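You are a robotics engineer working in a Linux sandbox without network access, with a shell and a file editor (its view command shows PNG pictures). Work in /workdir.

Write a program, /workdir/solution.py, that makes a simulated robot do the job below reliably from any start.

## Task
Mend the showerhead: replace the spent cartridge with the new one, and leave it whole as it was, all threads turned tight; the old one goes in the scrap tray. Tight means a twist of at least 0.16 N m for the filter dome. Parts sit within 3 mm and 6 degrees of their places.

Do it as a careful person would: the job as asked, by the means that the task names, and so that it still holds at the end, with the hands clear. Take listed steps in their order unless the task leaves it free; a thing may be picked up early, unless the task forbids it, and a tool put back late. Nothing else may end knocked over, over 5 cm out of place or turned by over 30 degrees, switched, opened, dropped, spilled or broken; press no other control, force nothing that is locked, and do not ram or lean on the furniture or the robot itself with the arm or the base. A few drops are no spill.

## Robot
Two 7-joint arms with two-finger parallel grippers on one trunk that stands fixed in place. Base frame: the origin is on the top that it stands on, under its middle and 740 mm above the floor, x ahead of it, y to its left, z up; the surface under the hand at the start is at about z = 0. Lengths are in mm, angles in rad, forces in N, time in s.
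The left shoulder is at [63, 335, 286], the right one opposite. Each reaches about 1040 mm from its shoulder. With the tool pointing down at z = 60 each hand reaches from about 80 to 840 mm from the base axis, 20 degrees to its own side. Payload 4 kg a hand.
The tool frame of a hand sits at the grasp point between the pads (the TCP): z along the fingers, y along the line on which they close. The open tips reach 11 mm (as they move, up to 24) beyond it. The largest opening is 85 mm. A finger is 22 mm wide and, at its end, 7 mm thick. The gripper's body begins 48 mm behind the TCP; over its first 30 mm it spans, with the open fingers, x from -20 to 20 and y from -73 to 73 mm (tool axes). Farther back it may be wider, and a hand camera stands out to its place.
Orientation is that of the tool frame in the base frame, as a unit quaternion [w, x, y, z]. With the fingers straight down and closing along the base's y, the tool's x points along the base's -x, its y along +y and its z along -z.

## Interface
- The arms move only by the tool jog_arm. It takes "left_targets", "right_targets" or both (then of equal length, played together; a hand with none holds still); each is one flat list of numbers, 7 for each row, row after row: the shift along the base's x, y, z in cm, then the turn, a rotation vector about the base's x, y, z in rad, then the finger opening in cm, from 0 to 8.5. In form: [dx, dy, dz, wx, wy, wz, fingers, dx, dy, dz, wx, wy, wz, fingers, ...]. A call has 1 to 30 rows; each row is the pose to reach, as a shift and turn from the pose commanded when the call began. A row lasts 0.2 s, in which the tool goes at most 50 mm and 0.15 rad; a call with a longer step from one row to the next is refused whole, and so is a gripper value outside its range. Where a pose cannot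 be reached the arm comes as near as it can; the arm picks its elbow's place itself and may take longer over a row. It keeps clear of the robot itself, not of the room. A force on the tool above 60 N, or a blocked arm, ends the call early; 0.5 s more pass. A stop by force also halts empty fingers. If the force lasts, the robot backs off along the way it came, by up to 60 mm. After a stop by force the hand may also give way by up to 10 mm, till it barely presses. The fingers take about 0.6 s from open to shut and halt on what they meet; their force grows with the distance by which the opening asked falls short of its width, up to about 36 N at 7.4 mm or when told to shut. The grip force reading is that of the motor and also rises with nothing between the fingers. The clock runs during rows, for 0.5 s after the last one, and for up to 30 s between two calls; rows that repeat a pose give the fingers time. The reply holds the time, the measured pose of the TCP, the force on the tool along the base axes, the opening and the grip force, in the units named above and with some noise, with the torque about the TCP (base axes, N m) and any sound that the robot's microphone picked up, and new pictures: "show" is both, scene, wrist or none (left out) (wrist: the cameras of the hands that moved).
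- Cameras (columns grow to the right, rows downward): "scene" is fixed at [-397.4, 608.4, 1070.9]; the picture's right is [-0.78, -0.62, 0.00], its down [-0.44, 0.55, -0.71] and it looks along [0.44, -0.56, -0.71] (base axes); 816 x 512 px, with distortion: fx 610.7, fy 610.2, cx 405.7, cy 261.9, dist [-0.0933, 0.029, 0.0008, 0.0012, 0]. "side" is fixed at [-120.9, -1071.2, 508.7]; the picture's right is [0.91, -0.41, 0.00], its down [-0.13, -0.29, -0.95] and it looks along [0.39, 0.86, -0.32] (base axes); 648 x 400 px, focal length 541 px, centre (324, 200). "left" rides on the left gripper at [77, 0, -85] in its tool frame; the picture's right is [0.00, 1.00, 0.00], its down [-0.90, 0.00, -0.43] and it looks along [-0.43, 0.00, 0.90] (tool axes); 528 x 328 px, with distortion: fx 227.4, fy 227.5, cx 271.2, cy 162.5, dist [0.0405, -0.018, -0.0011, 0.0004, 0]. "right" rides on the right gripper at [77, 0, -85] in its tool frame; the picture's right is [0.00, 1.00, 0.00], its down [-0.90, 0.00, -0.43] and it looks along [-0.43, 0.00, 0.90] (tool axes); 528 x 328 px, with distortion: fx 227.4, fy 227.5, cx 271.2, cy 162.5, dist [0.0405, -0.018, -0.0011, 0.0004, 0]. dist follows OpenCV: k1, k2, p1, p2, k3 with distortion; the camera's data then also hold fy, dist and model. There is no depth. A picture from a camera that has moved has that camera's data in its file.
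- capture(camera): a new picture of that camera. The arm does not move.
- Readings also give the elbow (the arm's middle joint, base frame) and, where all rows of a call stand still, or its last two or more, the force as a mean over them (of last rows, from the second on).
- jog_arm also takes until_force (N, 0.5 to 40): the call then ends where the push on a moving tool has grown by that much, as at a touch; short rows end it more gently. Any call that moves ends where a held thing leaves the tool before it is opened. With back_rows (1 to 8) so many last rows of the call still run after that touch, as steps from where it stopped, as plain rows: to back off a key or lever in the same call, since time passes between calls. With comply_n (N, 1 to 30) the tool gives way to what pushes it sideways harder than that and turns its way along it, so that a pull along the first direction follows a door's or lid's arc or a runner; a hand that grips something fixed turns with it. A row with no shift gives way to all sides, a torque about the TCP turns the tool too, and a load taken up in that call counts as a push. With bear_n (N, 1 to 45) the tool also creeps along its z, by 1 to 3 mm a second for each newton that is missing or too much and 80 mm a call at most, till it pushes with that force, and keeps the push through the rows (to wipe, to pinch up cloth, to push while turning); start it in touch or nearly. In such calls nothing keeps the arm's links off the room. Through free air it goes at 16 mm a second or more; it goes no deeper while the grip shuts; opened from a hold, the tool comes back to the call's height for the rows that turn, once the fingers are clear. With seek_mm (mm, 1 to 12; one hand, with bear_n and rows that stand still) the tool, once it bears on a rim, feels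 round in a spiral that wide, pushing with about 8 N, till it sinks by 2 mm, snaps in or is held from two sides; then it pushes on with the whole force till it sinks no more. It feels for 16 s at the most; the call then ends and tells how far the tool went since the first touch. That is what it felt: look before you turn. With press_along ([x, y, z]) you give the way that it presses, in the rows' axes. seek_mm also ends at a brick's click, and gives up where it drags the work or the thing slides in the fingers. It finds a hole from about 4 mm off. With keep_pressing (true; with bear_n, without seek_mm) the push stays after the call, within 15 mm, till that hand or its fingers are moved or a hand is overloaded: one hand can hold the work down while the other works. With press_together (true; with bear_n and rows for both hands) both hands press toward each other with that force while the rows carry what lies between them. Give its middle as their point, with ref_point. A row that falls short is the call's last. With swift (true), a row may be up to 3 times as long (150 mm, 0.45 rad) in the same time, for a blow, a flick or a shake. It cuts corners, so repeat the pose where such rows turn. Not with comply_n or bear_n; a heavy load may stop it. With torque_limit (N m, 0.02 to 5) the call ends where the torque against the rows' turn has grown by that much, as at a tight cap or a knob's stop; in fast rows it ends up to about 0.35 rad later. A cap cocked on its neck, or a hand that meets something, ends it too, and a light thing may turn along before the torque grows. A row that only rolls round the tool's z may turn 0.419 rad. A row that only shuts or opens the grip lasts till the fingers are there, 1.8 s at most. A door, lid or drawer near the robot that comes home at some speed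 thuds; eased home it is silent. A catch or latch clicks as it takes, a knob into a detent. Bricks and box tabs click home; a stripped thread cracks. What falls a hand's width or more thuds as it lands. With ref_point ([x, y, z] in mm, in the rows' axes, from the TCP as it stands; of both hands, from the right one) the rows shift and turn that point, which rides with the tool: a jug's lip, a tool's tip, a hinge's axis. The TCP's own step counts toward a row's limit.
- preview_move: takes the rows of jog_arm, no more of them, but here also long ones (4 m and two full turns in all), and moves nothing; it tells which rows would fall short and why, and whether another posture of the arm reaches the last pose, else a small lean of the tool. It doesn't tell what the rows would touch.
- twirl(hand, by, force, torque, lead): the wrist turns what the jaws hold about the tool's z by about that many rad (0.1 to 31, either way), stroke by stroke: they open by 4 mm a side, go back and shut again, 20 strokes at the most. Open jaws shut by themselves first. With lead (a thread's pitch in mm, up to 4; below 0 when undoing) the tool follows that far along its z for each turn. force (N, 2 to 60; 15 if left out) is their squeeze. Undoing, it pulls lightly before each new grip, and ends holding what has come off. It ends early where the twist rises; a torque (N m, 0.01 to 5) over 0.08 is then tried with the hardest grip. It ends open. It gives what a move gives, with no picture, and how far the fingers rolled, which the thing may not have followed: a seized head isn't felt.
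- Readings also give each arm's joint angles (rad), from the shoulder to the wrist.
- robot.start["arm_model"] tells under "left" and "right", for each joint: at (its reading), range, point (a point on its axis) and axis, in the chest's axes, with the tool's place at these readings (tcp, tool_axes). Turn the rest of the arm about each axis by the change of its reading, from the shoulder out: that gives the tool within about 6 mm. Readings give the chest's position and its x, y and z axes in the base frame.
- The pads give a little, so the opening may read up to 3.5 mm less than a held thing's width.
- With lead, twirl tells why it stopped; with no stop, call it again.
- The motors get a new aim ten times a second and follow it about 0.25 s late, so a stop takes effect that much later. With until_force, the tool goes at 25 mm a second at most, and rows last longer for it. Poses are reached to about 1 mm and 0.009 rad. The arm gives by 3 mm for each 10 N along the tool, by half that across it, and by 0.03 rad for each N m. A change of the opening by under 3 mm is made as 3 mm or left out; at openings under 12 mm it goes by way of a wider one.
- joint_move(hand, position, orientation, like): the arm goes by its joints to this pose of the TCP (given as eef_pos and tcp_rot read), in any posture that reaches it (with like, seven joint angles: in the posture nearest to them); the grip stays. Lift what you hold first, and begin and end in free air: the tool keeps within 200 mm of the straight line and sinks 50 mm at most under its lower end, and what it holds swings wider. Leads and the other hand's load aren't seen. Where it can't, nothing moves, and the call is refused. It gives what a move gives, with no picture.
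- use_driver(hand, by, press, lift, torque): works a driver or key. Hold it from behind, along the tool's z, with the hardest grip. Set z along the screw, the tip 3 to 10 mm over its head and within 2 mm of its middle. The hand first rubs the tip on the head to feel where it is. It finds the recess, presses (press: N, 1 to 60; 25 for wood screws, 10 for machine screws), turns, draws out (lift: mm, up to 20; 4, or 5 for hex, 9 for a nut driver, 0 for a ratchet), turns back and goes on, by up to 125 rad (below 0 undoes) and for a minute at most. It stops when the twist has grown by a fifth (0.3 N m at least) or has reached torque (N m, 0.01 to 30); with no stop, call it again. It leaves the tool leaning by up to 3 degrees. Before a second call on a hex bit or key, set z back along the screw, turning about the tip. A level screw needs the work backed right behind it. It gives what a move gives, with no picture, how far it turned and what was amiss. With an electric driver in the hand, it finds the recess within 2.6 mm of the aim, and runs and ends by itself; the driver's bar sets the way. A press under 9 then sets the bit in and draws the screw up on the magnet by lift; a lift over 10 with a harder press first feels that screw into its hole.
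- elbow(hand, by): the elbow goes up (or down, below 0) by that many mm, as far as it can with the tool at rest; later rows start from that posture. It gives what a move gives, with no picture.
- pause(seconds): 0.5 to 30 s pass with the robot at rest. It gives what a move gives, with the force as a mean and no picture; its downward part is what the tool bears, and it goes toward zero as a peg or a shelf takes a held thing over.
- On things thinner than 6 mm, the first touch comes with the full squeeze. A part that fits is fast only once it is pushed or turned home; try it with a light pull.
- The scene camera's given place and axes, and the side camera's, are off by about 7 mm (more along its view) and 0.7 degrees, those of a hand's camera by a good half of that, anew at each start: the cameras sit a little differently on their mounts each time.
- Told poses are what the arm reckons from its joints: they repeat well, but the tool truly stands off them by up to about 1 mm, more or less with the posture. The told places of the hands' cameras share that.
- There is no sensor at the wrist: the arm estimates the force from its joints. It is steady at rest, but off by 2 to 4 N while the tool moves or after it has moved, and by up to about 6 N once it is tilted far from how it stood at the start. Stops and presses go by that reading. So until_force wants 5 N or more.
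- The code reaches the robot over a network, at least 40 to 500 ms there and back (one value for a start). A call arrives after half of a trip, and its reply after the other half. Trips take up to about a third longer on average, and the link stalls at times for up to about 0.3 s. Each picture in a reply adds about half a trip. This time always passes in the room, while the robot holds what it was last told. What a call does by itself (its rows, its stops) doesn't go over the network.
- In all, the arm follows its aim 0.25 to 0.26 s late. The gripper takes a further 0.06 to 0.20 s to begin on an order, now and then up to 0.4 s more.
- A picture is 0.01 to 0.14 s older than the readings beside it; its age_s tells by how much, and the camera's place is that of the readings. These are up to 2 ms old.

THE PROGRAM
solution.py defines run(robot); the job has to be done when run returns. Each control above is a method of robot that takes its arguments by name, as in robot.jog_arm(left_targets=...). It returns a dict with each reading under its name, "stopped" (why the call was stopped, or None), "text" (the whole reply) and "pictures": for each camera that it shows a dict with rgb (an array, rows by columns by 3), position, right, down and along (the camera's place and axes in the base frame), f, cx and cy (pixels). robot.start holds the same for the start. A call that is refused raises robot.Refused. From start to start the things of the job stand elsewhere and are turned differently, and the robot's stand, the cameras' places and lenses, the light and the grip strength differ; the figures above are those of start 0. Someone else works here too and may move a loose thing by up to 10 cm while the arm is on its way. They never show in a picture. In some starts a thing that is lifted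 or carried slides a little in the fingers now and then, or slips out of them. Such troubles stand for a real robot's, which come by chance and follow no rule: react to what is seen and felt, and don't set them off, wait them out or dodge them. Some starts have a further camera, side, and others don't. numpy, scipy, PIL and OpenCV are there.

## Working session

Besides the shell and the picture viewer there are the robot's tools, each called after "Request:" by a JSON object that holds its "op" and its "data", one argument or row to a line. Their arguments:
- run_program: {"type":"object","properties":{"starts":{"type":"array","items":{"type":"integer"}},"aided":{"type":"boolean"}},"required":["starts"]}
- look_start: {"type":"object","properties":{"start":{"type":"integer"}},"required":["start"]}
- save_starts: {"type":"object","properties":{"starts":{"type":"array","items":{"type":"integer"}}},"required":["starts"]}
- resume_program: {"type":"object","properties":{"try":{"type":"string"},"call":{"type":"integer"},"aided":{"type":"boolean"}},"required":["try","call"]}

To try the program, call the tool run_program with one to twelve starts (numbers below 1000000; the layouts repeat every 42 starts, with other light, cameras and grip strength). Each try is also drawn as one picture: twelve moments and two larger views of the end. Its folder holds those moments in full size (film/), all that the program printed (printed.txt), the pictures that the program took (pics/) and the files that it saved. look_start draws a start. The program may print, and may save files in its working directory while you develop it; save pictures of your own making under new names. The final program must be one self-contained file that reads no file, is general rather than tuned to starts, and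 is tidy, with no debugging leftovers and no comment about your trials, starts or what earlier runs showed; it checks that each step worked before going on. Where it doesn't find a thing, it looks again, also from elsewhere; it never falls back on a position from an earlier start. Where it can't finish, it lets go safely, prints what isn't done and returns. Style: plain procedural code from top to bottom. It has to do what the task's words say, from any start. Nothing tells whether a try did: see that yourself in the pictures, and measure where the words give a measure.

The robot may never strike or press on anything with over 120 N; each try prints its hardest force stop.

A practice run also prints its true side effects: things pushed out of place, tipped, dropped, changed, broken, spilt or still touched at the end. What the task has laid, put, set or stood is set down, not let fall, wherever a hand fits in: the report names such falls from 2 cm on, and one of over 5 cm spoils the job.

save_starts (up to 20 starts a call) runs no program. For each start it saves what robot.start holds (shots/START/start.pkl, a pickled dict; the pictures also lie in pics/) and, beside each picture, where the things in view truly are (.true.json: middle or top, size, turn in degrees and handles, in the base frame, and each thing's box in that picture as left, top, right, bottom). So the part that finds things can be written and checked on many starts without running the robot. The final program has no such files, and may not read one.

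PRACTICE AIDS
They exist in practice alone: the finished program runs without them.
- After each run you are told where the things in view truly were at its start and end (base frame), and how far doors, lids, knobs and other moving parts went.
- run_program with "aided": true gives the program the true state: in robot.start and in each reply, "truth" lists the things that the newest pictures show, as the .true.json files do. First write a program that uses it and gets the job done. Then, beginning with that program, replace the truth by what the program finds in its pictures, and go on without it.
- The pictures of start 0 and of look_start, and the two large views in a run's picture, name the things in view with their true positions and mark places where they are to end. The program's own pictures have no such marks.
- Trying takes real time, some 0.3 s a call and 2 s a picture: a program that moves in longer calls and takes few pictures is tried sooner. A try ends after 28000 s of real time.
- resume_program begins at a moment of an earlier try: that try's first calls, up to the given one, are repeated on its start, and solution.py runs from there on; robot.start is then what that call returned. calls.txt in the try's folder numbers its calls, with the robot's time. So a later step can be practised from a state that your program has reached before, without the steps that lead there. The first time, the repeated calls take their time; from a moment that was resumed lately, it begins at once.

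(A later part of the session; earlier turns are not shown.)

```bash
cd /workdir && sed -n 1460,1925p src/core.py
```

```text
    """Lower the held part into its seat in the showerhead, feeling for the way in if it catches."""
    hand, name = now.held.hand, now.held.name
    release, depth = carry_over('body'), THINGS[name].entry - THINGS[name].seat

    def short():
        return stance_of(hand)[2] - release[2]

    for above in (depth + 12, depth + 4):
        if glide(hand, [release + above * UP], step=4, touch=6):
            break
    exact = pinpoint(develop(snapshot(hand)), 'body', now.places['body'])
    if exact is None or apart(exact, now.places['body']) > 2.5:
        raise Mishap('the body is no longer under the hand')
    if not feel_down(hand, release, 7):
        raise Mishap(f'the {name} finds no seat')
    if name == NEW:
        stand_still(hand, 12, bear_n=14)
    if short() > (3 if name == 'cap' else depth - 8):
        stand_still(hand, 3, bear_n=14 if name == NEW else 8, seek_mm=5)
    if short() > depth - 3:
        raise Mishap(f'the {name} does not go into its seat')
    now.stack.append(name)
    let_go()
    view = observe(hand, 'body')
    if 'body' not in view.seen or not shows_seated(view, name):
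        raise Mishap(f'the {name} is not seen to sit in its seat')


def once_opened(plan, *arguments):
    """Plan for the spent cartridge as if the parts above it were off already."""
    stack, now.stack = now.stack, [SPENT]
    try:
        return plan(SPENT, *arguments)
    finally:
        now.stack = stack


def awkwardness():
    """How hard it is for the hands to do what is left to do on the showerhead where it stands."""
    cost = min(turning_room(hand)[2] for hand in HANDS)
    if np.isfinite(cost) and SPENT in now.stack:
        options = once_opened(braces)
        cost += options[0].cost + 8 / len(options) if options else np.inf
    return cost


def room_after(name, shift):
    """The room round a thing once it is slid by so much; 0 if something is in the way."""
    line = now.places[name][:3] + np.outer(np.linspace(0, 1, 12), shift)
    room = np.minimum(gaps(line, obstacles([name])).min(1), on_map(now.to_edge, line)) - THINGS[name].radius
    return room[-1] if room[1:].min() >= min(room[0], 8) else 0


def slide(name, shift, headings=HEADINGS, leans=(0, -0.4, 0.4, -0.8, 0.8)):
    """Slide a thing along the table. Tells whether a hand had a way to do so."""
    way = np.outer(np.linspace(0, 1, 8), np.r_[shift, 0, 0])
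    for lean, hand in [(lean, hand) for lean in leans for hand in HANDS]:
        takes, rise = grasps(hand, name, headings, lean)
        takes = [(cost, stance) for cost, stance in takes
                 if np.isfinite(posture(hand, np.r_[stance + way, stance + way + rise * UP])[1]).all()
                 and (least_height(stance + way, hand_shape(span_for(name)), 4, [name]) <= stance[2]).all()]
        grasp = first_workable(hand, takes, rise)
        if grasp is not None:
            if close_round(name, hand, grasp, rise) is not None:
                glide(hand, [stance_of(hand) + way[-1]], step=8)
                now.places[name] = now.places[name] + way[-1]
                set_fingers(hand, span_for(name))
                rise_to(hand, grasp[2] + rise)
            return True
    return False


def drag_out(name):
    """Drag a part that has come to rest hard by something into the open. Tells whether a hand had a way to do so.

    If need be, the hand takes it by its ends, and gives up the usual clearance to feel its way instead.
    """
    heading, tilt = now.places[name][3:]
    grips = [(None, heading + np.array([0, np.pi]) if 0 < tilt < np.pi else HEADINGS)]
    grips += [(name, heading + np.array([QUARTER, -QUARTER]))] if lies_long(name) else []
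    shifts = np.concatenate([circle(distance, 0, 16) for distance in (45, 90, 140)])
    gains = np.array([min(room_after(name, shift), 90) for shift in shifts]) - max(room_after(name, np.zeros(3)), 0)
    best = [shifts[index] for index in np.argsort(-gains, kind='stable')[:16] if gains[index] > 10]
    try:
        for waived in (0, 4, 8, 12):
            for by_ends, headings in grips:
                now.waived, now.by_ends = waived, by_ends
                if any(slide(name, shift, headings, sorted(np.arange(-8, 9) / 10, key=abs)) for shift in best):
                    return True
        return False
    finally:
        now.waived, now.by_ends = 0, None


def shift_body():
    """Slide the showerhead a little way, to where the hands have more room."""
    home, options = now.places['body'].copy(), []
    now.cramped.append(home.copy())
    for shift in np.concatenate([circle(distance, 0, 12 + distance // 10) for distance in (45, 90, 150, 220)]):
        room = room_after('body', shift)
        if room > 12 and apart(home[:3] + shift, now.cramped).min() > 35:
            now.places['body'] = home + np.r_[shift, 0, 0]
            options.append((min(awkwardness(), 50) + np.linalg.norm(shift) / 40 + 3 * ramp(-room, -80, -12), shift))
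            now.places['body'] = home
    options.sort(key=lambda option: option[0])
    if len(now.cramped) >= 10 or not any(slide('body', shift) for _, shift in options):
        raise Impasse('the hands have no room to work on the showerhead')


def slide_back():
    """Slide the mended showerhead back to where it stood before it was shifted, or close to there."""
    way = now.cramped[0][:3] - now.places['body'][:3]
    shifts = [way, *(way + circle(25, 0, 8))]
    if not any(room_after('body', shift) > 0 and slide('body', shift) for shift in shifts):
        print('Not done: there is no way to slide the showerhead back to where it stood.')
        now.cramped.clear()
    now.in_doubt = True


def make_room():
    """Before the showerhead is opened, see that the hands have room for all the work on it."""
    for hand in HANDS:
        park(hand)
    if np.isfinite(awkwardness()) and once_opened(plan_brace, 'tray'):
        now.secured.add('body')
    else:
        shift_body()


def press_home():
    """Push the new cartridge down with the shut fingertips, until its height shows it seated."""
    choose_worker()
    hand = now.worker
    stance = first_workable(hand, *grasps(hand, NEW, HEADINGS, 0))
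    if stance is None:
        shift_body()
        return
    now.opening[hand] = WIDE
    stance = look_before(NEW, hand, stance, 50)
    if stance is None:
        return
    home = np.r_[stance[:2], THINGS[NEW].seat + THINGS[NEW].height + fingertip(0), stance[3:]]
    set_fingers(hand, 0)
    if not feel_down(hand, home, 5):
        raise Mishap('the new cartridge is not under the fingertips')
    for push in (25, 45, 45):
        stand_still(hand, 12, bear_n=push)
        if abs(stance_of(hand)[2] - home[2]) <= 2:
            now.secured.add(NEW)
            now.proud.pop(NEW, 0)
            act('jog_arm', **rows_to(hand, stance_of(hand) + np.outer([15, 30, 45], UP)))
            return
    count_askew(NEW)
    raise Mishap('the new cartridge does not go home')


def bring(name, goal):
    """Make one move of a part toward its goal: 'table', 'tray' or 'body'."""
    if name == 'dome' and name in now.stack and (now.still_to_undo > 0 or name in now.stuck):
        unscrew()
    choose_worker()
    fast = name in now.stack and name not in now.askew and (name == SPENT or name in now.stuck)
    move = None
    if not fast or hold_body(name, goal):
        move = plan_move(name, goal) or (plan_move(name, 'table') if goal != 'table' else None)
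    if move and take(name, move):
        if move.goal == 'body':
            insert()
        else:
            set_down(move.goal)
    release_body()
    if move or (name not in now.stack and drag_out(name)):
        return
    if name in now.stack or apart(now.places[name], now.places['body']) < 150:
        shift_body()
    else:
        lose(name)
        raise Mishap(f'no hand can take the {name} where it is')


# ---------------------------------------------------------------- the dome's thread

def turning_room(hand):
    """The middle stance and half the angle of the widest clear turn of a hand round the dome, and its cost."""
    body = now.places['body']
    rolls = np.arange(-2.4, 2.41, 0.1)
    stances = np.array([(*body[:2], 135 - PALM, azimuth(hand, body) + roll, 0) for roll in rolls])
    strain = np.maximum(posture(hand, stances)[1], posture(hand, stances + 90 * UP)[1])
    clear = np.isfinite(strain) & (least_height(stances, hand_shape(76), 8, ['body']) < stances[:, 2])
    halves = np.minimum(ndimage.distance_transform_edt(np.r_[0, clear, 0])[1:-1] - 1, 15) * 0.1
    costs = np.where(halves >= 0.2, strain + 2 / np.maximum(halves, 0.1), np.inf)
    best = costs.argmin()
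    return stances[best], halves[best], costs[best]


def choose_worker():
    """Settle on the hand that works upright over the showerhead, and measure its camera's mount."""
    if now.worker is None or np.isinf(turning_room(now.worker)[2]):
        now.worker = min(HANDS, key=lambda hand: turning_room(hand)[2])
    hand = now.worker
    if hand in now.measured and np.isfinite(turning_room(hand)[2]):
        return
    views = []
    for share, rise in ((0, 80), (-1, 80), (1, 80), (0, 170)):
        middle, half, cost = turning_room(hand)
        if np.isinf(cost):
            shift_body()
            raise Mishap('no hand could stand upright over the showerhead')
        stance = middle + [0, 0, rise, share * half, 0]
        if share or rise == 80 or np.isfinite(posture(hand, stance[None])[1][0]):
            make_way_for(hand)
            now.opening[hand] = WIDE
            travel(hand, stance)
            views.append(observe(hand, 'body'))
            if 'body' not in views[-1].seen:
                raise Mishap('the body is not where it was')
    rings = [('body', 0)] + [('dome', 52)] * (now.tight_top is None)
    if not fit_mount(views, rings):
        raise Mishap('the views of the body do not agree')
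    now.measured.add(hand)


def straddle():
    """Bring the open working hand over the dome; returns the headings between which it can turn there."""
    choose_worker()
    hand = now.worker
    make_way_for(hand)
    middle, half, _ = turning_room(hand)
    now.opening[hand] = 76
    travel(hand, middle + 80 * UP)
    if 'body' not in observe(hand, 'body').seen or apart(now.places['body'], middle) > 8:
        raise Mishap('the body is not where it was')
    middle[:2] = now.places['body'][:2]
    ends = []
    for sign in (-1, 1):
        for turn in np.arange(half, -half, -0.3):
            end = middle + [0, 0, 0, sign * turn, 0]
            if previews_well({hand: [end + 80 * UP, end]}):
                ends.append(end[3])
                break
    if len(ends) < 2 or ends[1] - ends[0] < 0.3:
        shift_body()
        raise Mishap('there was no room to turn the dome')
    return ends


def roll_to(hand, heading, rate, **options):
    """Turn the hand about its own axis; returns why it stopped early, if it did."""
    turn = heading - stance_of(hand)[3]
    count = min(int(abs(turn) / rate) + 1, 30)
    rows = [[0, 0, 0, 0, 0, turn * row / count, now.opening[hand] / 10] for row in range(1, count + 1)]
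    return act('jog_arm', **{hand + '_targets': np.ravel(rows).tolist()}, **options)


def grip_dome(heading):
    """Rest the palm on the dome with this heading and close on it; returns the height of its top."""
    hand = now.worker
    mind_elbow(hand)
    roll_to(hand, heading, 0.4)
    over = np.r_[now.places['body'][:2], 135 - PALM, heading, 0]
    if stance_of(hand)[2] > over[2] + 30:
        come_down(hand, over + 18 * UP, 'dome')
    if not feel_down(hand, over, 5):
        raise Mishap('the dome is not under the palm')
    top = stance_of(hand)[2] + PALM
    close_on(hand, 'dome')
    return top


def ungrip_dome():
    """Open the fingers and lift the palm, far enough to take up the give of the pressed arm."""
    hand = now.worker
    now.places['body'][:2] = stance_of(hand)[:2]
    set_fingers(hand, 76)
    act('jog_arm', **rows_to(hand, stance_of(hand) + np.outer([10, 20], UP)))


def unscrew():
    """Turn the dome loose, stroke by stroke, pressing the body on the table meanwhile."""
    low, high = straddle()
    hand, press = now.worker, PRESS
    if 'dome' in now.stuck:
        now.stuck.remove('dome')
        now.still_to_undo = np.pi
    while now.still_to_undo > 0:
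        top = grip_dome(low)
        if now.tight_top is None:
            now.tight_top = top
        by_height = (THREAD_RISE - (top - now.tight_top)) * 2 * np.pi / THREAD_PITCH
        if by_height > now.still_to_undo + 1:
            now.still_to_undo, press = by_height + 1, press + 8
            if press > 45:
                raise Impasse('the dome does not come loose')
        start = stance_of(hand)[3]
        stand_still(hand, 5, bear_n=press, keep_pressing=True)
        roll_to(hand, min(high, low + now.still_to_undo + 0.2), 0.15, bear_n=press)
        turned = stance_of(hand)[3] - start
        ungrip_dome()
        if turned < 0.1:
            raise Mishap('the hand cannot turn the dome')
        now.still_to_undo -= turned


def twist_after(turn):
    """Press on the gripped dome and turn it on a little; returns the twist that then stays in the hand."""
    hand = now.worker
    roll_to(hand, stance_of(hand)[3] - turn, 0.03, bear_n=PRESS + 4, keep_pressing=True)
    act('pause', seconds=0.7)
    return now.reading[hand + '_moment'][2]


def try_seat(low):
    """Turn the gripped dome on by small steps, if it resists; counts the steps that leave a tight twist in it."""
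    slack = twist_after(0)
    twists = np.array([twist_after(0.12) - slack])
    while (twists[-3:].max() > TIGHT / 2 and (twists > TIGHT).sum() < 4 and (twists > HARD_STOP).sum() < 2
           and len(twists) < 12 and stance_of(now.worker)[3] > low):
        twists = np.r_[twists, twist_after(0.08) - slack]
    return (twists > TIGHT).sum()


def tighten():
    """Screw the dome down to its seat and pull it tight, as its height and the twist show.

    The body slips on the table at about twice the wanted twist, so the thread cannot be overloaded.
    """
    low, high = straddle()
    hand, turned, stopped, proofs = now.worker, 0, False, 0
    while turned < THREAD_TURN + 6:
        gap = grip_dome(high) - now.tight_top
        start = stance_of(hand)[3]
        if gap > THREAD_RISE + 2.5:
            stand_still(hand, 3, bear_n=8, seek_mm=4)
        stand_still(hand, 5, bear_n=PRESS, keep_pressing=True)
        if gap < (1.0 if stopped else 0.4):
            proofs += try_seat(low)
        if proofs >= 2:
            now.secured.add('dome')
            ungrip_dome()
            return
        now.still_to_undo = min(now.still_to_undo + high - low, THREAD_TURN + 1.5)
        stopped = roll_to(hand, low, 0.12, bear_n=PRESS, torque_limit=0.3 if gap < 1.6 else 0.45)
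        turned += max(start - stance_of(hand)[3], 1)
        ungrip_dome()
    if gap < 2.5:
        raise Impasse('the dome does not come tight')
    count_askew('dome')
    raise Mishap('the dome does not take its thread')


# ---------------------------------------------------------------- the job

def work_free(hand):
    """Raise a hand; if its arm is caught near the robot's body, first move it a little in some other way."""
    straighten = [0, 0, 0, 0, -stance_of(hand)[4] / 3]
    for nudge in [straighten, *np.c_[circle(25, 0, 4), np.zeros((4, 2))]]:
        try:
            return rise_to(hand, 200)
        except Mishap:
            aside = subdivide([stance_of(hand), stance_of(hand) + nudge], 8, 0.06)
            if (least_height(aside, hand_shape(WIDE), 4) < aside[:, 2]).all():
                act('jog_arm', **rows_to(hand, aside[1:]))


def recover():
    """After a mishap: put down what is held, open the fingers and rise."""
    for as_planned in (True, False):
        if now.held:
            hand = now.held.hand
            now.held.pitch *= as_planned
            try:
                clear = least_height(stance_of(hand)[None], hand_shape(width(hand), now.held), 2)[0] + 8
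                rise_to(hand, min(clear, stance_of(hand)[2] + 90))
                set_down('table')
            except Mishap as trouble:
                print(trouble)
    if now.held:
        hand, name = now.held.hand, now.held.name
        feel_down(hand, stance_of(hand) - held_place()[2] * UP, 0)
        let_go()
        lose(name)
    act('pause', seconds=1.5)
    for hand in HANDS:
        if hand not in now.parked and hand != now.holder:
            set_fingers(hand, max(width(hand), now.opening[hand]) + 20)
            work_free(hand)
    release_body()


def steps_left():
    """What is still to be done, in order, as (words, function, arguments)."""
    unopened = SPENT in now.stack
    steps = [] if 'body' in now.secured else [('make room round the showerhead', make_room, ())]
    steps += [(f'take the {name} off', bring, (name, 'table')) for name in reversed(now.stack)
              if name != SPENT and (unopened or name in now.askew)]
    if unopened or SPENT in now.lost or not in_tray(now.places[SPENT]):
        steps.append(('put the spent cartridge in the scrap tray', bring, (SPENT, 'tray')))
    finish = {NEW: ('press the new cartridge home', press_home, ()), 'dome': ('screw the dome tight', tighten, ())}
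    for name in WHOLE:
        if unopened or name in now.askew or name not in now.stack:
            steps.append((f'put the {name} on the showerhead', bring, (name, 'body')))
        if name in finish and name not in now.secured:
            steps.append(finish[name])
    if now.cramped and apart(now.cramped[0], now.places['body']) > 40:
        steps.append(('slide the showerhead back', slide_back, ()))
    return steps


def work():
    """Do whatever the state of things calls for next, until a last look at the tray shows the job done."""
    shaken = last_look = False
    for _ in range(120):
        try:
            if shaken:
                recover()
                shaken = False
            elif not now.places:
                survey()
            elif now.lost:
                search('body' if 'body' in now.lost else min(now.lost))
            elif now.in_doubt:
                inspect()
            elif steps_left():
                _, step, arguments = steps_left()[0]
                step(*arguments)
            elif not last_look:
                lose(SPENT)
                last_look = True
            else:
                return
        except Mishap as trouble:
            print(trouble)
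            shaken = now.in_doubt = True
            now.troubles.append(str(trouble))
            if now.troubles.count(str(trouble)) == 10:
                raise Impasse(trouble) from trouble
    raise Impasse('too many attempts have failed')


def run(robot):
    start = robot.start
    vars(now).update(
        robot=robot, reading=start, opening=dict.fromkeys(HANDS, WIDE), parked=set(),
        worker=None, holder=None, held=None, by_ends=None, waived=0, tone={}, mount={}, measured=set(),
        shoulder={hand: np.add(start['chest position'], start['arm_model'][hand]['point'][0]) * [1, 1, 0]
                  + [0, 0, start['chest position'][2]] for hand in HANDS},
        places={}, lost=set(), in_doubt=False, stack=[SPENT, 'cap', 'dome'],
        proud={}, askew=set(), stuck=set(), secured=set(), still_to_undo=THREAD_TURN + 1.5, tight_top=None,
        tried=[], refuted=[], hunches=[], cramped=[], felt_for=[], troubles=[],
        **{layer: np.zeros(GROUND.shape[:2], bool)
           for layer in ('table', 'open', 'visited', 'top', 'to_unknown', 'to_wall', 'to_edge')})
    try:
        work()
        print('The showerhead is mended.')
    except Impasse as trouble:
        print(f'Stopped: {trouble}. Not done: ' + '; '.join(words for words, _, _ in steps_left()))
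    try:
        recover()
        for hand in HANDS:
            park(hand)
    except Mishap as trouble:
        print(trouble)
```

```bash
cd /workdir && cp src/core.py src/core_v16a.py && cat evs.py && python3 evs.py 060 2000 | fold -w 230 && cat x_roll.py
```

```text
# evs.py runglob : compact events from the first CHAOS/slip on
import sys,glob,re
for f in sorted(glob.glob(f'runs/{sys.argv[1]}*/log.txt')):
    out=[]; on=False; last=None
    for l in open(f):
        t=l[1:7].strip().split('.')[0]; e=None
        if 'PRINT' in l: on=True; e=l[15:75].strip()
        elif not on: continue
        elif '< plan_move n' in l:
            g=re.search(r"hand='(.).*array\(\[(.*?)\]\).*pitch=(.*?), goal='(\w+)",l); v=[float(x) for x in g.group(2).split(',')]
            e=f"pm {g.group(1)} {v[0]:.0f},{v[1]:.0f},{v[2]:.0f} l{v[4]:.1f} p{float(g.group(3)):.0f} {g.group(4)}"
        elif re.search('< drag_out|> shift_body|> count_askew',l): e=l[11:40].strip()
        if e and e!=last: out.append(f'{t} {e}'.replace(' cartridge','').replace('the ','')); last=e
    print('==',f[5:17],'; '.join(out[:int(sys.argv[2]) if len(sys.argv)>2 else 40]))
== 060_start368 376 CHAOS new c base; 387 pm r 218,438,31 l-0.8 p2 table; 412 pm r 183,211,58 l0.0 p0 body; 454 pm r 261,211,25 l0.0 p0 body; 475 pm r 201,110,36 l0.0 p0 body; 492 CHAOS dome base; 509 pm r 266,225,38 l0.0 p0 table
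; 512 pm r 258,224,37 l0.5 p-2 table; 516 pm r 253,233,37 l0.5 p-2 table; 542 pm r 229,111,36 l0.0 p0 body; 775 The showerhead is mended.
== 060_start376 283 CHAOS wait; 303 pm l 19,-170,58 l0.0 p0 tray; 319 CHAOS spent tray; 343 pm r 279,-224,34 l0.3 p0 tray; 354 spent slipped out of fingers; 365 pm r 281,-230,32 l0.6 p0 tray; 390 pm r 244,175,58 l0.0 p0 body; 407 
CHAOS new c tray; 417 pm r 294,-174,30 l0.8 p-2 table; 447 pm r 234,191,58 l0.0 p0 body; 457 new slipped out of fingers; 466 pm r 232,197,58 l0.0 p0 body; 510 pm r 215,317,25 l0.0 p0 body; 513 pm r 193,315,25 l0.0 p0 body; 515 pm 
r 151,323,28 l0.6 p0 table; 533 pm r 240,211,25 l0.0 p0 body; 554 pm r 263,69,36 l0.0 p0 body; 571 CHAOS dome base; 600 drag_out True 2.3s; 621 drag_out True 4.2s; 625 drag_out True 1.6s; 625 pm l -36,-236,38 l0.0 p0 table; 659 pm
 r 241,120,36 l0.6 p-2 table; 689 pm r 240,151,36 l0.0 p0 body; 858 The showerhead is mended.
== 060_start377 294 CHAOS wait; 316 pm r 358,-367,58 l0.0 p0 tray; 334 CHAOS spent base; 368 pm r 145,-374,32 l0.6 p0 tray; 381 spent slipped out of fingers; 393 pm r 136,-376,56 l0.6 p0 tray; 432 fingers did not close on spent; 5
28 Stopped: spent is nowhere to be seen. Not done
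== 060_start378 325 CHAOS new c leaf; 339 pm l 317,-210,34 l-0.3 p0 table; 367 pm r 223,-299,30 l0.8 p-2 table; 409 pm l 339,188,58 l0.0 p0 body; 457 pm l 59,-170,25 l0.0 p0 body; 480 cap does not go into its seat; 499 pm l 80,-14
9,25 l0.0 p0 body; 535 cap does not go into its seat; 555 pm l 75,-150,25 l0.0 p0 body; 592 cap does not go into its seat; 611 pm l 80,-150,25 l0.0 p0 body; 649 cap does not go into its seat; 673 pm l 80,-150,25 l0.0 p0 body; 678 
pm l 121,-119,25 l0.0 p0 body; 717 cap does not go into its seat; 723 cap came down on something; 759 pm l 51,-192,25 l0.0 p0 body; 765 pm l 52,-147,25 l0.0 p0 body; 790 pm l 108,-147,25 l0.0 p0 body; 861 drag_out True 1.9s; 915 S
topped: cap is nowhere to be seen. Not done: put ca
== 060_start379 350 CHAOS spent base; 371 pm r 45,220,32 l0.6 p0 tray; 419 pm l 216,-165,58 l0.0 p0 body; 439 CHAOS new c mast; 452 shift_body; 467 no hand could stand upright over showerhead; 478 pm l 73,143,30 l0.8 p-2 table; 51
0 pm l 220,-150,58 l0.0 p0 body; 556 pm l 238,-31,25 l0.0 p0 body; 582 pm l 78,-151,36 l0.0 p0 body; 604 CHAOS dome mast; 619 pm l 236,-145,37 l0.5 p-2 table; 626 pm l 228,-149,37 l0.5 p-2 table; 662 pm l 214,-151,36 l0.0 p0 body;
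 868 The showerhead is mended.
== 060_start380 319 CHAOS new c tray; 333 pm r 218,-272,30 l0.8 p-2 table; 361 pm r 60,150,58 l0.0 p0 body; 406 pm r -60,129,25 l0.0 p0 body; 429 pm r 182,211,36 l0.0 p0 body; 446 CHAOS dome mast; 484 drag_out True 2.5s; 484 pm r 
-30,152,41 l0.8 p-2 table; 491 pm r -20,156,41 l0.8 p-2 table; 495 pm r -30,157,41 l0.8 p-2 table; 499 pm r -19,156,41 l0.8 p-2 table; 504 pm r -31,158,41 l0.8 p-2 table; 508 pm r -19,155,41 l0.8 p-2 table; 512 pm r -29,156,41 l0.
8 p-2 table; 516 pm r -20,156,41 l0.8 p-2 table; 519 pm r -30,158,41 l0.8 p-2 table; 523 pm r -19,155,41 l0.8 p-2 table; 527 pm r -28,157,41 l0.8 p-2 table; 531 pm r -19,156,41 l0.8 p-2 table; 535 pm r -29,157,41 l0.8 p-2 table; 5
66 pm r 179,210,36 l0.0 p0 body; 742 The showerhead is mended.
== 060_start381 418 CHAOS spent base; 439 pm r 65,173,34 l0.3 p0 tray; 493 pm l 151,108,58 l0.0 p0 body; 514 CHAOS new c mast; 531 pm l 80,157,30 l0.8 p-2 table; 567 pm l 239,-170,58 l0.0 p0 body; 620 pm l 320,-151,25 l0.0 p0 body
; 649 pm l 283,-10,36 l0.0 p0 body; 671 CHAOS dome mast; 753 fingers did not close on dome; 929 Stopped: dome is nowhere to be seen. Not done: put d

# ---- development probe: roll parts against obstacles, to practise the recoveries
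_LIMIT=2600
_CH={}
_carry0=carry_over
def carry_over(goal):
    held=now.held; hand,name=held.hand,held.name
    if not _CH:
        seed=int(abs(now.robot.start['left_eef_pos'][0]*10+now.robot.start['right_eef_pos'][1]*10+now.robot.start['pictures']['left']['f']*1000))
        _CH.update(rng=np.random.default_rng(seed),todo={(SPENT,'tray'),(NEW,'body'),('dome','body')})
    rng=_CH['rng']
    if (name,goal) in _CH['todo'] and held.tilt==0:
        _CH['todo'].remove((name,goal))
        if now.holder:
            if rng.random()<0.6: return _carry0(goal)
            set_down('table'); _CH['todo'].add((name,goal)); raise Mishap('CHAOS wait')
        rim=GROUND[(now.to_unknown<0)&(now.to_unknown>-7)&now.top&(now.to_wall>60)&(apart(GROUND,now.places['body'])<330)&(apart(GROUND,(0,0))>110)]
        for trial in range(1500):
            if trial%150==0: kind=rng.choice(['leaf','leaf','leaf','mast','mast','base','tray'])
            if kind=='leaf' and not len(rim): continue
            t=rim[rng.integers(len(rim))][:2] if kind=='leaf' else np.zeros(2) if kind=='mast' else now.shoulder[HANDS[rng.integers(2)]][:2] if kind=='base' else now.places['tray'][:2]
            a=rng.uniform(-np.pi,np.pi); u=np.array([np.cos(a),np.sin(a)]); D=rng.uniform(150,180)+50*(kind!='leaf')
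            line=np.c_[t-np.outer(np.linspace(D,D-110,8),u),np.zeros(8)]
            if min(gaps(line,obstacles([name])).min(),on_map(now.to_edge,line).min())<35: continue
            lean=held.lean+rng.choice([-0.85,0.85])
            if abs(lean)>1: continue
            st=aimed(hand,[(*line[0,:2],half_height(name,0.85)+12)],[a+rng.choice([-1,1])*QUARTER],lean,held.middle)[0]
            way=st+np.outer([0,46,80,80,80],np.r_[u,0,0,0])+np.outer([0,0,20,50,50],UP)
            if np.isinf(posture(hand,np.r_[way,way+40*UP])[1]).any() or (least_height(way,hand_shape(WIDE),8,[name])>way[:,2]).any(): continue
            path=route(hand,st+30*UP)
            if path is None or path[:,2].max()>220 or not previews_well({hand:[*path,*way]}): continue
            glide(hand,[*path,st]); now.held=None; now.opening[hand]=WIDE
            now.places[name]=resting(name,way[3]); lose(name)
            act('jog_arm',**rows_to(hand,way[1:]))
            raise Mishap(f'CHAOS {name[:5]} {kind}')
    return _carry0(goal)
```

```bash
cd /workdir && awk '{t=substr($0,2,6)+0; if (t>=400 && t<=485) print substr($0,1,260)}' runs/060_start378/log.txt | head -90; cat src/tail.py
```

```text
[ 401.9]   jog_ r 7  [ 395.8  -379.9   308.8    -0.69   -0.39] w 85.2 F [-1.6, 3.7, 0.7] Mz -0.05 e -66   
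[ 402.8]   elbo r 0 {'by': 300} [ 395.3  -379.5   308.7    -0.69   -0.4 ] w 85.2 F [-0.9, 1.6, 0.0] Mz 0.0 e -66    right hand out of reach, approached as far as the arm can: row 1
[ 405.8]   jog_ r 8  [ 184.6  -557.8   326.4    -1.22   -0.09] w 85.2 F [0.0, 2.3, -0.8] Mz -0.06 e -241   
[ 408.3]   elbo r 0 {'by': 300} [ 184.4  -557.9   327.     -1.22   -0.09] w 85.2 F [-0.8, 2.0, 0.0] Mz -0.07 e -75    right hand out of reach, approached as far as the arm can: row 1
[ 409.5]   jog_ r 3  [ 110.2 -615.6  359.9   -1.4   -0. ] w 85.2 F [-0.5, 2.7, -1.3] Mz -0.18 e -48   
[ 409.5] < park True 0.5s
[ 409.5] > park right
[ 409.5] < park True 0.0s
[ 409.5] < plan_move namespace(hand='left', grasp=array([339.1 , 187.82,  58.  ,   0.  ,   0.  ]), rise=45, pitch=0, goal='body') 1.0s
[ 409.5] > take new cartridge
[ 413.8]   jog_ l 11  [339.1 189.  103.8   0.    0. ] w 63.1 F [-0.2, -1.9, 1.2] Mz -0.02 e -35   
[ 413.8] OBS#40 l new cartridge new cartridge[333.7, 189.3, 33.0, 0.0, 0.0] lost  stack [] 0.4s
[ 416.2]   jog_ l 7 {'until_force': 10} [333.4 189.4  69.5   0.    0. ] w 63.1 F [-0.7, -1.4, 1.6] Mz 0.06 e -34   
[ 417.4]   jog_ l 3 {'until_force': 10} [333.5 188.8  58.2  -0.    0. ] w 63.1 F [0.0, -1.0, 0.6] Mz -0.02 e -33   
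[ 417.4] OBS#41 l None new cartridge[339.7, 189.3, 33.0, 0.0, 0.0] lost  stack [] 0.1s
[ 419.3]   jog_ l 3  [333.5  188.8   58.5    0.    -0.01] w 40.3 F [0.3, -1.4, 0.4] Mz 0.03 e -35   
[ 421.2]   jog_ l 3  [333.6  188.6   87.    -0.    -0.01] w 40.3 F [-0.4, -0.9, 0.0] Mz -0.12 e -34   
[ 421.2] < take True 0.5s
[ 421.2] > insert
[ 421.2] > park right
[ 421.2] < park True 0.0s
[ 425.3]   jog_ l 13  [ 250.2  -139.9   151.6    -0.26   -0.  ] w 40.3 F [-0.1, -0.7, -1.3] Mz 0.09 e -24   
[ 425.3] OBS#42 l body body[249.6, -139.5, 31.0, 0.0, 0.0] err[-0.4, -0.5] tilt0 dome[262.4, 70.0, 41.5, 0.0, 0.0] err[2.4, 0.0] tilt0 lost  stack [] 0.2s
[ 427.3]   jog_ l 5 {'until_force': 6} [ 249.2  -139.    132.7    -0.26   -0.  ] w 40.3 F [-0.1, -0.7, 0.4] Mz 0.08 e -25   
[ 428.3]   jog_ l 2 {'until_force': 6} [ 249.6  -139.6   125.     -0.26   -0.  ] w 40.3 F [0.5, 0.1, 1.1] Mz 0.03 e -24   
[ 430.6]   jog_ l 16 {'until_force': 6} [ 249.7  -139.7   110.7    -0.26   -0.  ] w 40.3 F [0.6, 0.4, 0.7] Mz 0.02 e -25   stopped in row 8 (left hand): the force on the tool changed by as much
[ 431.8]   jog_ l 11 {'until_force': 6} [ 249.3  -139.5   110.7    -0.26   -0.01] w 40.3 F [-0.3, -1.2, 1.5] Mz 0.05 e -24   stopped in row 3 (left hand): the force on the tool changed by as much
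[ 434.8]   jog_ l 12 {'bear_n': 14} [ 249.3  -140.1   110.2    -0.26   -0.02] w 40.3 F [-2.3, 1.9, 12.9] Mz 0.09 e -26   
[ 436.6]   jog_ l 3  [ 249.2  -139.9   110.1    -0.26   -0.02] w 55.9 F [-0.5, -0.1, 1.1] Mz 0.05 e -26   
[ 437.8]   jog_ l 3  [ 248.8  -140.    148.9    -0.26   -0.01] w 55.9 F [-0.4, -1.2, 0.0] Mz -0.07 e -23   
[ 439.3]   jog_ l 3  [ 248.9  -140.1   148.8    -0.26   -0.01] w 85.2 F [-0.4, -1.1, 0.1] Mz -0.07 e -23   
[ 439.3] OBS#44 l body body[249.8, -139.5, 31.0, 0.0, 0.0] err[-0.2, -0.5] tilt0 cap[60.0, -169.8, 7.0, 0.0, 0.0] err[0.0, 0.2] tilt0 dome[262.7, 70.5, 41.5, 0.0, 0.0] err[2.7, 0.5] tilt0 lost  stack ['new cartridge'] 0.2s
[ 439.3] > shows_seated new cartridge
[ 439.3] < shows_seated True 0.1s
[ 439.3] < insert None 1.0s
[ 439.3] > release_body
[ 439.3] < release_body None 0.0s
[ 439.3] > press_home
[ 439.3] > park right
[ 439.3] < park True 0.0s
[ 442.3]   jog_ l 9  [ 250.5  -139.1   136.3    -1.31    0.  ] w 85.2 F [0.2, -0.5, 0.2] Mz 0.03 e 19   
[ 442.3] OBS#45 l body body[250.1, -138.9, 31.0, 0.0, 0.0] err[0.1, 0.1] tilt0 cap[58.9, -169.9, 7.0, 0.0, 0.0] err[-1.1, 0.1] tilt0 lost  stack ['new cartridge'] 0.2s
[ 442.3] > shows_seated new cartridge
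[ 442.3] < shows_seated True 0.1s
[ 442.3] < press_home None 0.3s
[ 442.3] > press_home
[ 442.3] > park right
[ 442.3] < park True 0.0s
[ 443.7]   jog_ l 1  [ 250.3  -139.4   156.4    -1.31    0.  ] w 85.2 F [-0.3, -1.7, 0.4] Mz -0.1 e 19   
[ 443.7] OBS#46 l body body[249.9, -139.0, 31.0, 0.0, 0.0] err[-0.1, -0.0] tilt0 cap[58.7, -170.0, 7.0, 0.0, 0.0] err[-1.3, 0.0] tilt0 dome[262.4, 72.5, 41.5, 0.0, 0.0] err[2.4, 2.5] tilt0 lost  stack ['new cartridge'] 0.3s
[ 443.7] > shows_seated new cartridge
[ 443.7] < shows_seated True 0.1s
[ 445.9]   jog_ l 3  [ 249.9  -139.2   156.4    -1.31    0.  ] w 0.0 F [-0.2, -2.2, 0.5] Mz -0.07 e 20   
[ 449.3]   jog_ l 15 {'until_force': 6} [ 250.3  -139.3   124.2    -1.31    0.  ] w 0.0 F [0.6, -0.6, 1.2] Mz 0.0 e 20   stopped in row 14 (left hand): the force on the tool changed by as muc
[ 450.4]   jog_ l 4 {'until_force': 6} [ 250.6  -139.4   123.8    -1.31    0.  ] w 0.0 F [-0.3, -0.6, 0.5] Mz 0.0 e 20   stopped in row 3 (left hand): the force on the tool changed by as much
[ 453.4]   jog_ l 12 {'bear_n': 25} [ 253.4  -140.1   122.     -1.31   -0.01] w 0.0 F [1.0, 3.6, 24.1] Mz -0.01 e 21   
[ 456.4]   jog_ l 12 {'bear_n': 45} [ 256.   -141.    119.7    -1.3    -0.01] w 0.0 F [3.5, 8.2, 45.5] Mz 0.03 e 21   
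[ 457.6]   jog_ l 3  [ 250.2  -139.6   139.4    -1.31   -0.  ] w 0.0 F [-0.4, 0.4, 0.3] Mz 0.05 e 22   
[ 457.6] < press_home None 0.4s
[ 457.6] > plan_move cap body
[ 457.6] > park right
[ 457.6] < park True 0.0s
[ 457.6] > park right
[ 457.6] < park True 0.0s
[ 457.6] < plan_move namespace(hand='left', grasp=array([  58.73, -169.95,   25.  ,   -2.36,    0.  ]), rise=45, pitch=0, goal='body') 0.0s
[ 457.6] > take cap
[ 460.2]   jog_ l 9  [  57.8  -169.3    68.9    -2.36    0.  ] w 62.9 F [0.1, -0.7, 0.3] Mz 0.01 e 68   
[ 460.2] OBS#47 l cap cap[60.0, -170.1, 7.0, 0.0, 0.0] err[0.0, -0.1] tilt0 lost  stack ['new cartridge'] 0.3s
[ 462.8]   jog_ l 7 {'until_force': 10} [  60.8  -170.1    37.5    -2.36    0.  ] w 62.9 F [-0.1, -1.2, -0.6] Mz -0.06 e 68   
[ 464.0]   jog_ l 3 {'until_force': 10} [  60.   -170.6    25.5    -2.35    0.  ] w 62.9 F [0.4, -1.0, 0.3] Mz -0.08 e 66   
[ 464.0] OBS#48 l None cap[60.3, -170.1, 7.0, 0.0, 0.0] err[0.3, -0.1] tilt0 lost  stack ['new cartridge'] 0.1s
[ 465.8]   jog_ l 3  [  60.   -170.6    25.6    -2.35    0.  ] w 40.8 F [0.4, -1.1, 0.5] Mz -0.1 e 66   
[ 466.8]   jog_ l 2  [  60.3  -170.5    47.8    -2.35    0.  ] w 40.8 F [-0.8, -0.7, 1.0] Mz -0.04 e 67   
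[ 466.8] < take True 0.4s
[ 466.8] > insert
[ 466.8] > park right
[ 466.8] < park True 0.0s
[ 468.0]   elbo l 0 {'by': 300} [  59.6  -170.3    47.1    -2.35   -0.  ] w 40.8 F [0.3, -1.3, 0.2] Mz 0.03 e 37    left hand out of reach, approached as far as the arm can: row 1
[ 470.3]   jog_ l 8  [ 250.8  -139.5   141.4    -1.57   -0.  ] w 40.8 F [-0.4, -1.7, 0.6] Mz 0.0 e 6   
[ 470.3] OBS#49 l body body[250.2, -139.2, 31.0, 0.0, 0.0] err[0.2, -0.2] tilt0 lost  stack ['new cartridge'] 0.2s
[ 471.8]   jog_ l 3 {'until_force': 6} [ 249.5  -140.3   134.4    -1.57    0.  ] w 40.8 F [-0.2, -1.3, 4.4] Mz 0.03 e 4   
[ 473.0]   jog_ l 3 {'until_force': 6} [ 249.9  -140.7   134.5    -1.57    0.  ] w 40.8 F [-0.5, -1.0, 0.5] Mz 0.13 e 6   stopped in row 3 (left hand): the force on the tool changed by as much
[ 474.4]   jog_ l 11 {'until_force': 6} [ 248.5  -139.7   132.9    -1.58    0.  ] w 40.8 F [-0.9, -1.6, 0.9] Mz 0.03 e 6   stopped in row 3 (left hand): the force on the tool changed by as much
[ 475.6]   jog_ l 10 {'until_force': 6} [ 248.8  -140.2   133.2    -1.58    0.  ] w 40.8 F [-0.5, -1.2, 1.5] Mz -0.05 e 6   stopped in row 3 (left hand): the force on the tool changed by as much
[ 480.2]   jog_ l 3 {'bear_n': 8, 'seek_mm': 5} [ 247.2  -140.5   125.9    -1.58    0.  ] w 41.3 F [0.0, -1.3, 1.8] Mz 0.03 e 10   stopped in row 3 (left hand): it sank and bears again, or is held from the left tool went since the first touch: [-1.6, 0.1, -7.3
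[ 480.2] PRINT the cap does not go into its seat
[ 480.2] > recover
[ 481.1]   jog_ l 1  [ 247.8  -140.1   140.8    -1.58    0.  ] w 41.3 F [0.1, -0.6, 0.0] Mz 0.01 e 7   
[ 481.1] > set_down table
[ 481.1] > park right


# ================================================================ development logging only
import pickle as _pk, time as _time, traceback as _tb
np.set_printoptions(suppress=True, precision=2, linewidth=200)
_LOG=[]; _F=None; _LIMIT=1300
_TN={'showerhead body':'body','new cartridge':NEW,'filter dome':'dome','strainer cap':'cap','spent cartridge':SPENT,'scrap tray':'tray'}
def _log(*a):
    global _F
    if _F is None: _F=open('log.txt','w')
    print(f"[{now.reading['time_s']:6.1f}]",*a,file=_F,flush=True)
_print=print; _SAID=set()
def print(*a,**k):
    if 'file' in k: return _print(*a,**k)
    _log('PRINT',*a); m=' '.join(map(str,a))
    if m not in _SAID: _SAID.add(m); _print(m[:110])
def _copy_now():
    return _pk.loads(_pk.dumps({k:getattr(now,k,None) for k in ('places','lost','stack','held','mount','tone','worker','shoulder','opening','proud','stuck','tried','refuted','holder','askew','secured','still_to_undo','cramped','waived','by_ends')}))
def _eo(hand):
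    b=azimuth(hand,wrists(stance_of(hand))); return round((now.reading[hand+'_elbow']-now.shoulder[hand])@[-np.sin(b),np.cos(b),0])
_act0=act
def act(control,**k):
    if now.reading['time_s']>_LIMIT: raise RuntimeError('dev time limit')
    try: return _act0(control,**k)
    finally:
        r=now.reading; h=k.get('hand') or ('left' if 'left_targets' in k else 'right' if 'right_targets' in k else now.worker or 'left')
        n=len(k.get(h+'_targets',[]))//7
        ex=[l for l in r['text'].split('\n') if not l.startswith(('left_','right_','time_s','chest','head pan','stopped','stops so far')) and 'joints allow' not in l]
        _log(' ',control[:4],h[0],n,{a:b for a,b in k.items() if a not in('hand','position','orientation','like') and 'targets' not in a} or '',stance_of(h),'w',r[h+'_gripper_width'],'F',r[h+'_ft_force'],'Mz',r[h+'_moment'][2],'e',_eo(h),'FLIP' if r[h+'_joint angles'][5]<0 else '','WOUND' if abs(r[h+'_joint angles'][2])>1.6 else '',(r['stopped'] or '')[:70],*[e[:130] for e in ex])
def snapshot(hand):
    r=now.robot.capture(camera=hand)
    v=SimpleNamespace(hand=hand, picture=r['pictures'][hand], tool=tool_pose(hand), opening=width(hand))
    now._truth={_TN[t['name']]:t for t in r.get('truth',[]) if t['name'] in _TN}
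    _LOG.append(dict(view=dict(vars(v)),truth=now._truth,state=_copy_now(),time=now.reading['time_s']))
    return v
def _errs(names):
    o=[]
    for n in names:
        p=place_of(n); t=now._truth.get(n)
        o.append(f"{n}{p.round(1).tolist()}"+(f" err{(p[:2]-t['centre'][:2]).round(1).tolist()} tilt{t['tilt']}" if t else ''))
    return ' '.join(o)
_obs0=observe
def observe(hand,wanted=None):
    t=_time.process_time(); v=_obs0(hand,wanted); _LOG[-1]['wanted']=wanted
    _log(f'OBS#{len(_LOG)-1}',hand[0],wanted,_errs(sorted(v.seen)),'lost',now.lost or '','stack',now.stack,f'{_time.process_time()-t:.1f}s')
    return v
def _trace(name,show=lambda r:r):
    f=globals()[name]
    def g(*a,**k):
        _log('>',name,*[x for x in a if isinstance(x,(str,float))]); t=_time.process_time()
        r=f(*a,**k); _log('<',name,show(r),f'{_time.process_time()-t:.1f}s'); return r
    globals()[name]=g
for _n in ('plan_move','take','insert','set_down','search','recover','unscrew','tighten','straddle','park','hold_body','plan_brace','make_room','release_body','inspect','count_askew','lose','press_home','shows_seated','shift_body','twist_after','drag_out'): _trace(_n)
_trace('fit_mount',lambda r:(r,now.mount[now.worker][:3],np.degrees(now.mount[now.worker][3:]),now.places['body']))
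_trace('pad_mount'); _trace('survey',lambda r:({n:p.round(1).tolist() for n,p in now.places.items()},now.lost))
_prev0=previews_well
def previews_well(paths):
    class _R:
        Refused=now.robot.Refused
        def preview_move(self,**k):
            self.text='refused'; r=robot.preview_move(**k); self.text=r['text']; return r
    robot=now.robot; now.robot=spy=_R()
    try: r=_prev0(paths)
    finally: now.robot=robot
    if not r: _log('  preview failed',{h:p[-1].round(2).tolist() for h,p in paths.items()},spy.text[:260].replace('\n',' | '))
    return r
_run0=run
def run(robot):
    try: _run0(robot)
    except Exception: _log(_tb.format_exc()); raise
    finally:
        for l in _LOG: l['view']['picture']=dict(l['view']['picture'],rgb=cv2.imencode('.png',l['view']['picture']['rgb'])[1])
        _pk.dump(dict(log=_LOG,maps={k:getattr(now,k,None) for k in('table','open','to_unknown','to_wall','to_edge','top','visited')}),open('log.pkl','wb'))
```

```bash
cd /workdir && cat off.py | head -60; cat t9.py; awk '{t=substr($0,2,6)+0; if (t>=481 && t<=730) print substr($0,1,200)}' runs/060_start378/log.txt | grep -E "OBS|PRINT|seek|shows_seated [TF]|lose" | head -70
```

```text
# offline helpers: load core as module, load logs
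import sys, pickle, cv2, numpy as np, glob
from types import SimpleNamespace as NS
sys.path.insert(0,'/workdir/src')
import core as C
from core import now
np.set_printoptions(suppress=True, precision=2, linewidth=200)
def load(run):
    p=glob.glob(f'/workdir/runs/{run}/log.pkl')[0]
    d=pickle.load(open(p,'rb'))
    for l in d['log']:
        l['view']['picture']['rgb']=cv2.imdecode(l['view']['picture']['rgb'],-1)
        l['state']=_ren(l['state']); l['truth']=_ren(l['truth']); l['wanted']=_ren(l.get('wanted'))
    return d
def _ren(x):
    if isinstance(x,str): return dict(new=C.NEW,spent=C.SPENT).get(x,x)
    if isinstance(x,dict): return {_ren(k):_ren(v) for k,v in x.items()}
    if isinstance(x,(list,set,tuple)): return type(x)(_ren(v) for v in x)
    if isinstance(x,NS): return NS(**_ren(vars(x)))
    return x
def setup(l,d=None):
    vars(now).update(waived=0,by_ends=None,troubles=[],holder=None,askew=set(),secured=set(),cramped=[],proud={},stuck=set(),tried=[],refuted=[],hunches=[],parked=set(),measured=set(),still_to_undo=0,tight_top=None,**{k:np.zeros(C.GROUND.shape[:2],bool) for k in('table','open','visited')})
    vars(now).update(pickle.loads(pickle.dumps(l['state'])))
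    if d and d['maps']['table'] is not None:
        vars(now).update(d['maps'])
        if 'top' not in d['maps']:
            from scipy import ndimage
            table = ndimage.binary_opening(now.table, C.disc(1)); now.top = ndimage.distance_transform_edt(ndimage.distance_transform_edt(~table) * 5 < 80) * 5 > 75
    return NS(**l['view'])
def classes(v):
    im=np.zeros(v.clear.shape+(3,),np.float32)
    for k,c in dict(chrome=(120,120,120),white=(135,135,0),blue=(0,60,255),red=(255,0,0),brown=(150,90,0)).items(): im+=v.colour[k][...,None]*np.array(c)
    im[v.table]+=(0,50,0); im[~v.clear]=(60,0,60)
    return np.clip(im,0,255).astype(np.uint8)
def draw(v,names=None,im=None,k=1):
    im=(v.picture['rgb'] if im is None else im).copy()
    if k!=1: im=cv2.resize(im,None,fx=k,fy=k,interpolation=cv2.INTER_CUBIC)
    for n in names or C.accounted_for():
        for piece,_ in C.THINGS[n].pieces:
            px=(C.project(v.camera,C.points_of(n,C.place_of(n),piece))+.5)*k-.5
            cv2.polylines(im,[cv2.convexHull(np.round(np.clip(px,-3000,3000)*16).astype(np.int32))],True,(0,255,0),1,cv2.LINE_AA,4)
    return im
def save(name,ims,cols=2):
    h,w=ims[0].shape[:2]; ims=ims+[np.zeros_like(ims[0])]*(-len(ims)%cols)
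    cv2.imwrite(f'/workdir/v/{name}.png',np.vstack([np.hstack(ims[i:i+cols]) for i in range(0,len(ims),cols)])[...,::-1])
def mapim():
    im=np.zeros(now.table.shape+(3,),np.uint8)
    im[now.to_wall>0]=(60,60,60); im[now.to_unknown>0]=(60,60,160); im[now.table&(now.to_unknown>0)]=(160,200,160)
    for n,p in now.places.items():
        c=np.round((p[:2]-C.GROUND[0,0,:2])/C.CELL).astype(int); cv2.circle(im,(int(c[1]),int(c[0])),int(C.THINGS[n].radius/5),(255,0,0),1)
    return cv2.resize(im[::-1,::-1],None,fx=2,fy=2,interpolation=cv2.INTER_NEAREST)
from off import *
run=sys.argv[1]; idx=[int(a) for a in sys.argv[2:]]
d=load(run); ims=[]
for i in idx:
    l=d['log'][i]; v=setup(l,d); C.develop(v)
    ims+=[draw(v),classes(v)]
save('a',ims,2)
[ 484.2] OBS#51 l table  lost  stack ['new cartridge'] 0.1s
[ 492.1] OBS#52 l cap cap[80.8, -150.4, 7.0, 0.0, 0.0] err[-0.2, -0.4] tilt0 lost  stack ['new cartridge'] 0.4s
[ 499.8] OBS#53 l body body[250.0, -139.3, 31.0, 0.0, 0.0] err[0.0, -0.3] tilt0 cap[79.8, -149.4, 7.0, 0.0, 0.0] err[-1.2, 0.6] tilt0 dome[261.6, 71.0, 41.5, 0.0, 0.0] err[1.6, 1.0] tilt0 tray[85.3, 1
[ 499.8] < shows_seated True 0.1s
[ 503.1] OBS#54 l cap cap[80.7, -150.2, 7.0, 0.0, 0.0] err[-0.3, -0.2] tilt0 lost  stack ['new cartridge'] 0.3s
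[ 506.8] OBS#55 l None cap[80.6, -149.7, 7.0, 0.0, 0.0] err[-0.4, 0.3] tilt0 lost  stack ['new cartridge'] 0.1s
[ 511.9] OBS#56 l body body[249.8, -139.3, 31.0, 0.0, 0.0] err[-0.2, -0.3] tilt0 dome[262.8, 71.4, 41.5, 0.0, 0.0] err[2.8, 1.4] tilt0 lost  stack ['new cartridge'] 0.2s
[ 535.9]   jog_ l 3 {'bear_n': 8, 'seek_mm': 5} [ 251.5  -146.2   120.     -0.27   -0.01] w 40.3 F [6.0, 1.7, 9.8] Mz 0.04 e -46    the left tool went since the first touch: [1.7, -6.1, -4.6]
[ 535.9] PRINT the cap does not go into its seat
[ 539.1] OBS#58 l table  lost  stack ['new cartridge'] 0.1s
[ 547.6] OBS#59 l cap cap[75.8, -150.7, 7.0, 0.0, 0.0] err[-0.2, -0.7] tilt0 lost  stack ['new cartridge'] 0.3s
[ 555.3] OBS#60 l body body[249.8, -139.3, 31.0, 0.0, 0.0] err[0.8, -0.3] tilt0 cap[75.3, -150.2, 7.0, 0.0, 0.0] err[-0.7, -0.2] tilt0 dome[262.8, 70.7, 41.5, 0.0, 0.0] err[2.8, 0.7] tilt0 spent cartr
[ 555.3] < shows_seated True 0.1s
[ 560.3] OBS#61 l cap cap[75.8, -150.7, 7.0, 0.0, 0.0] err[-0.2, -0.7] tilt0 lost  stack ['new cartridge'] 0.3s
[ 564.0] OBS#62 l None cap[75.7, -150.1, 7.0, 0.0, 0.0] err[-0.3, -0.1] tilt0 lost  stack ['new cartridge'] 0.1s
[ 569.6] OBS#63 l body body[250.5, -138.9, 31.0, 0.0, 0.0] err[1.5, 0.1] tilt0 tray[85.7, 156.7, 15.0, -1.4, 0.0] err[2.7, 6.7] tilt0 lost  stack ['new cartridge'] 0.3s
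[ 592.2]   jog_ l 3 {'bear_n': 8, 'seek_mm': 5} [ 254.7 -145.8  127.4   -2.1    0. ] w 40.8 F [1.4, -2.4, 8.9] Mz -0.1 e 33    the left tool went since the first touch: [3.9, -5.3, -2.6]
[ 592.2] PRINT the cap does not go into its seat
[ 595.6] OBS#65 l table  lost  stack ['new cartridge'] 0.1s
[ 603.7] OBS#66 l cap cap[80.4, -150.1, 7.0, 0.0, 0.0] err[-0.6, -0.1] tilt0 lost  stack ['new cartridge'] 0.3s
[ 611.4] OBS#67 l body body[250.3, -139.0, 31.0, 0.0, 0.0] err[1.3, -0.0] tilt0 cap[79.8, -150.0, 7.0, 0.0, 0.0] err[-1.2, -0.0] tilt0 dome[262.5, 71.2, 41.5, 0.0, 0.0] err[2.5, 1.2] tilt0 spent cartr
[ 611.4] < shows_seated True 0.1s
[ 614.8] OBS#68 l cap cap[80.8, -150.1, 7.0, 0.0, 0.0] err[-0.2, -0.1] tilt0 lost  stack ['new cartridge'] 0.3s
[ 618.4] OBS#69 l None cap[80.9, -150.1, 7.0, 0.0, 0.0] err[-0.1, -0.1] tilt0 lost  stack ['new cartridge'] 0.1s
[ 625.3] OBS#70 l body body[250.5, -139.2, 31.0, 0.0, 0.0] err[1.5, -0.2] tilt0 lost  stack ['new cartridge'] 0.3s
[ 649.5]   jog_ l 3 {'bear_n': 8, 'seek_mm': 5} [ 256.2  -141.4   122.1    -2.63   -0.01] w 40.8 F [-1.9, 0.0, 8.0] Mz -0.01 e 34    the left tool went since the first touch: [4.9, -1.1, -4.2]
[ 649.5] PRINT the cap does not go into its seat
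[ 657.1] OBS#72 l table  lost  stack ['new cartridge'] 0.1s
[ 665.3] OBS#73 l cap cap[80.6, -151.1, 7.0, 0.0, 0.0] err[0.6, -0.1] tilt0 lost  stack ['new cartridge'] 0.4s
[ 673.5] OBS#74 l body body[250.0, -139.2, 31.0, 0.0, 0.0] err[1.0, -0.2] tilt0 cap[80.3, -150.1, 7.0, 0.0, 0.0] err[0.3, 0.9] tilt0 dome[262.5, 71.2, 41.5, 0.0, 0.0] err[2.5, 1.2] tilt0 spent cartrid
[ 673.5] < shows_seated True 0.1s
[ 677.2] OBS#75 l cap cap[120.9, -119.4, 7.0, 0.0, 0.0] err[0.9, -0.4] tilt0 lost  stack ['new cartridge'] 0.3s
[ 682.5] OBS#76 l cap cap[120.3, -119.6, 7.0, 0.0, 0.0] err[0.3, -0.6] tilt0 lost  stack ['new cartridge'] 0.4s
[ 686.1] OBS#77 l None cap[119.9, -118.9, 7.0, 0.0, 0.0] err[-0.1, 0.1] tilt0 lost  stack ['new cartridge'] 0.1s
[ 692.6] OBS#78 l body body[249.5, -139.2, 31.0, 0.0, 0.0] err[0.5, -0.2] tilt0 lost  stack ['new cartridge'] 0.2s
[ 717.0]   jog_ l 3 {'bear_n': 8, 'seek_mm': 5} [ 248.   -143.8   122.      0.27   -0.01] w 40.8 F [7.2, 0.4, 12.3] Mz -0.11 e -23    the left tool went since the first touch: [-1.9, -4.5, -1.4]
[ 717.0] PRINT the cap does not go into its seat
[ 720.5] OBS#80 l table  lost  stack ['new cartridge'] 0.1s
[ 723.1] PRINT the cap came down on something
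[ 725.0] OBS#81 l table  lost  stack ['new cartridge'] 0.1s
[ 727.4] PRINT the cap came down on something
```

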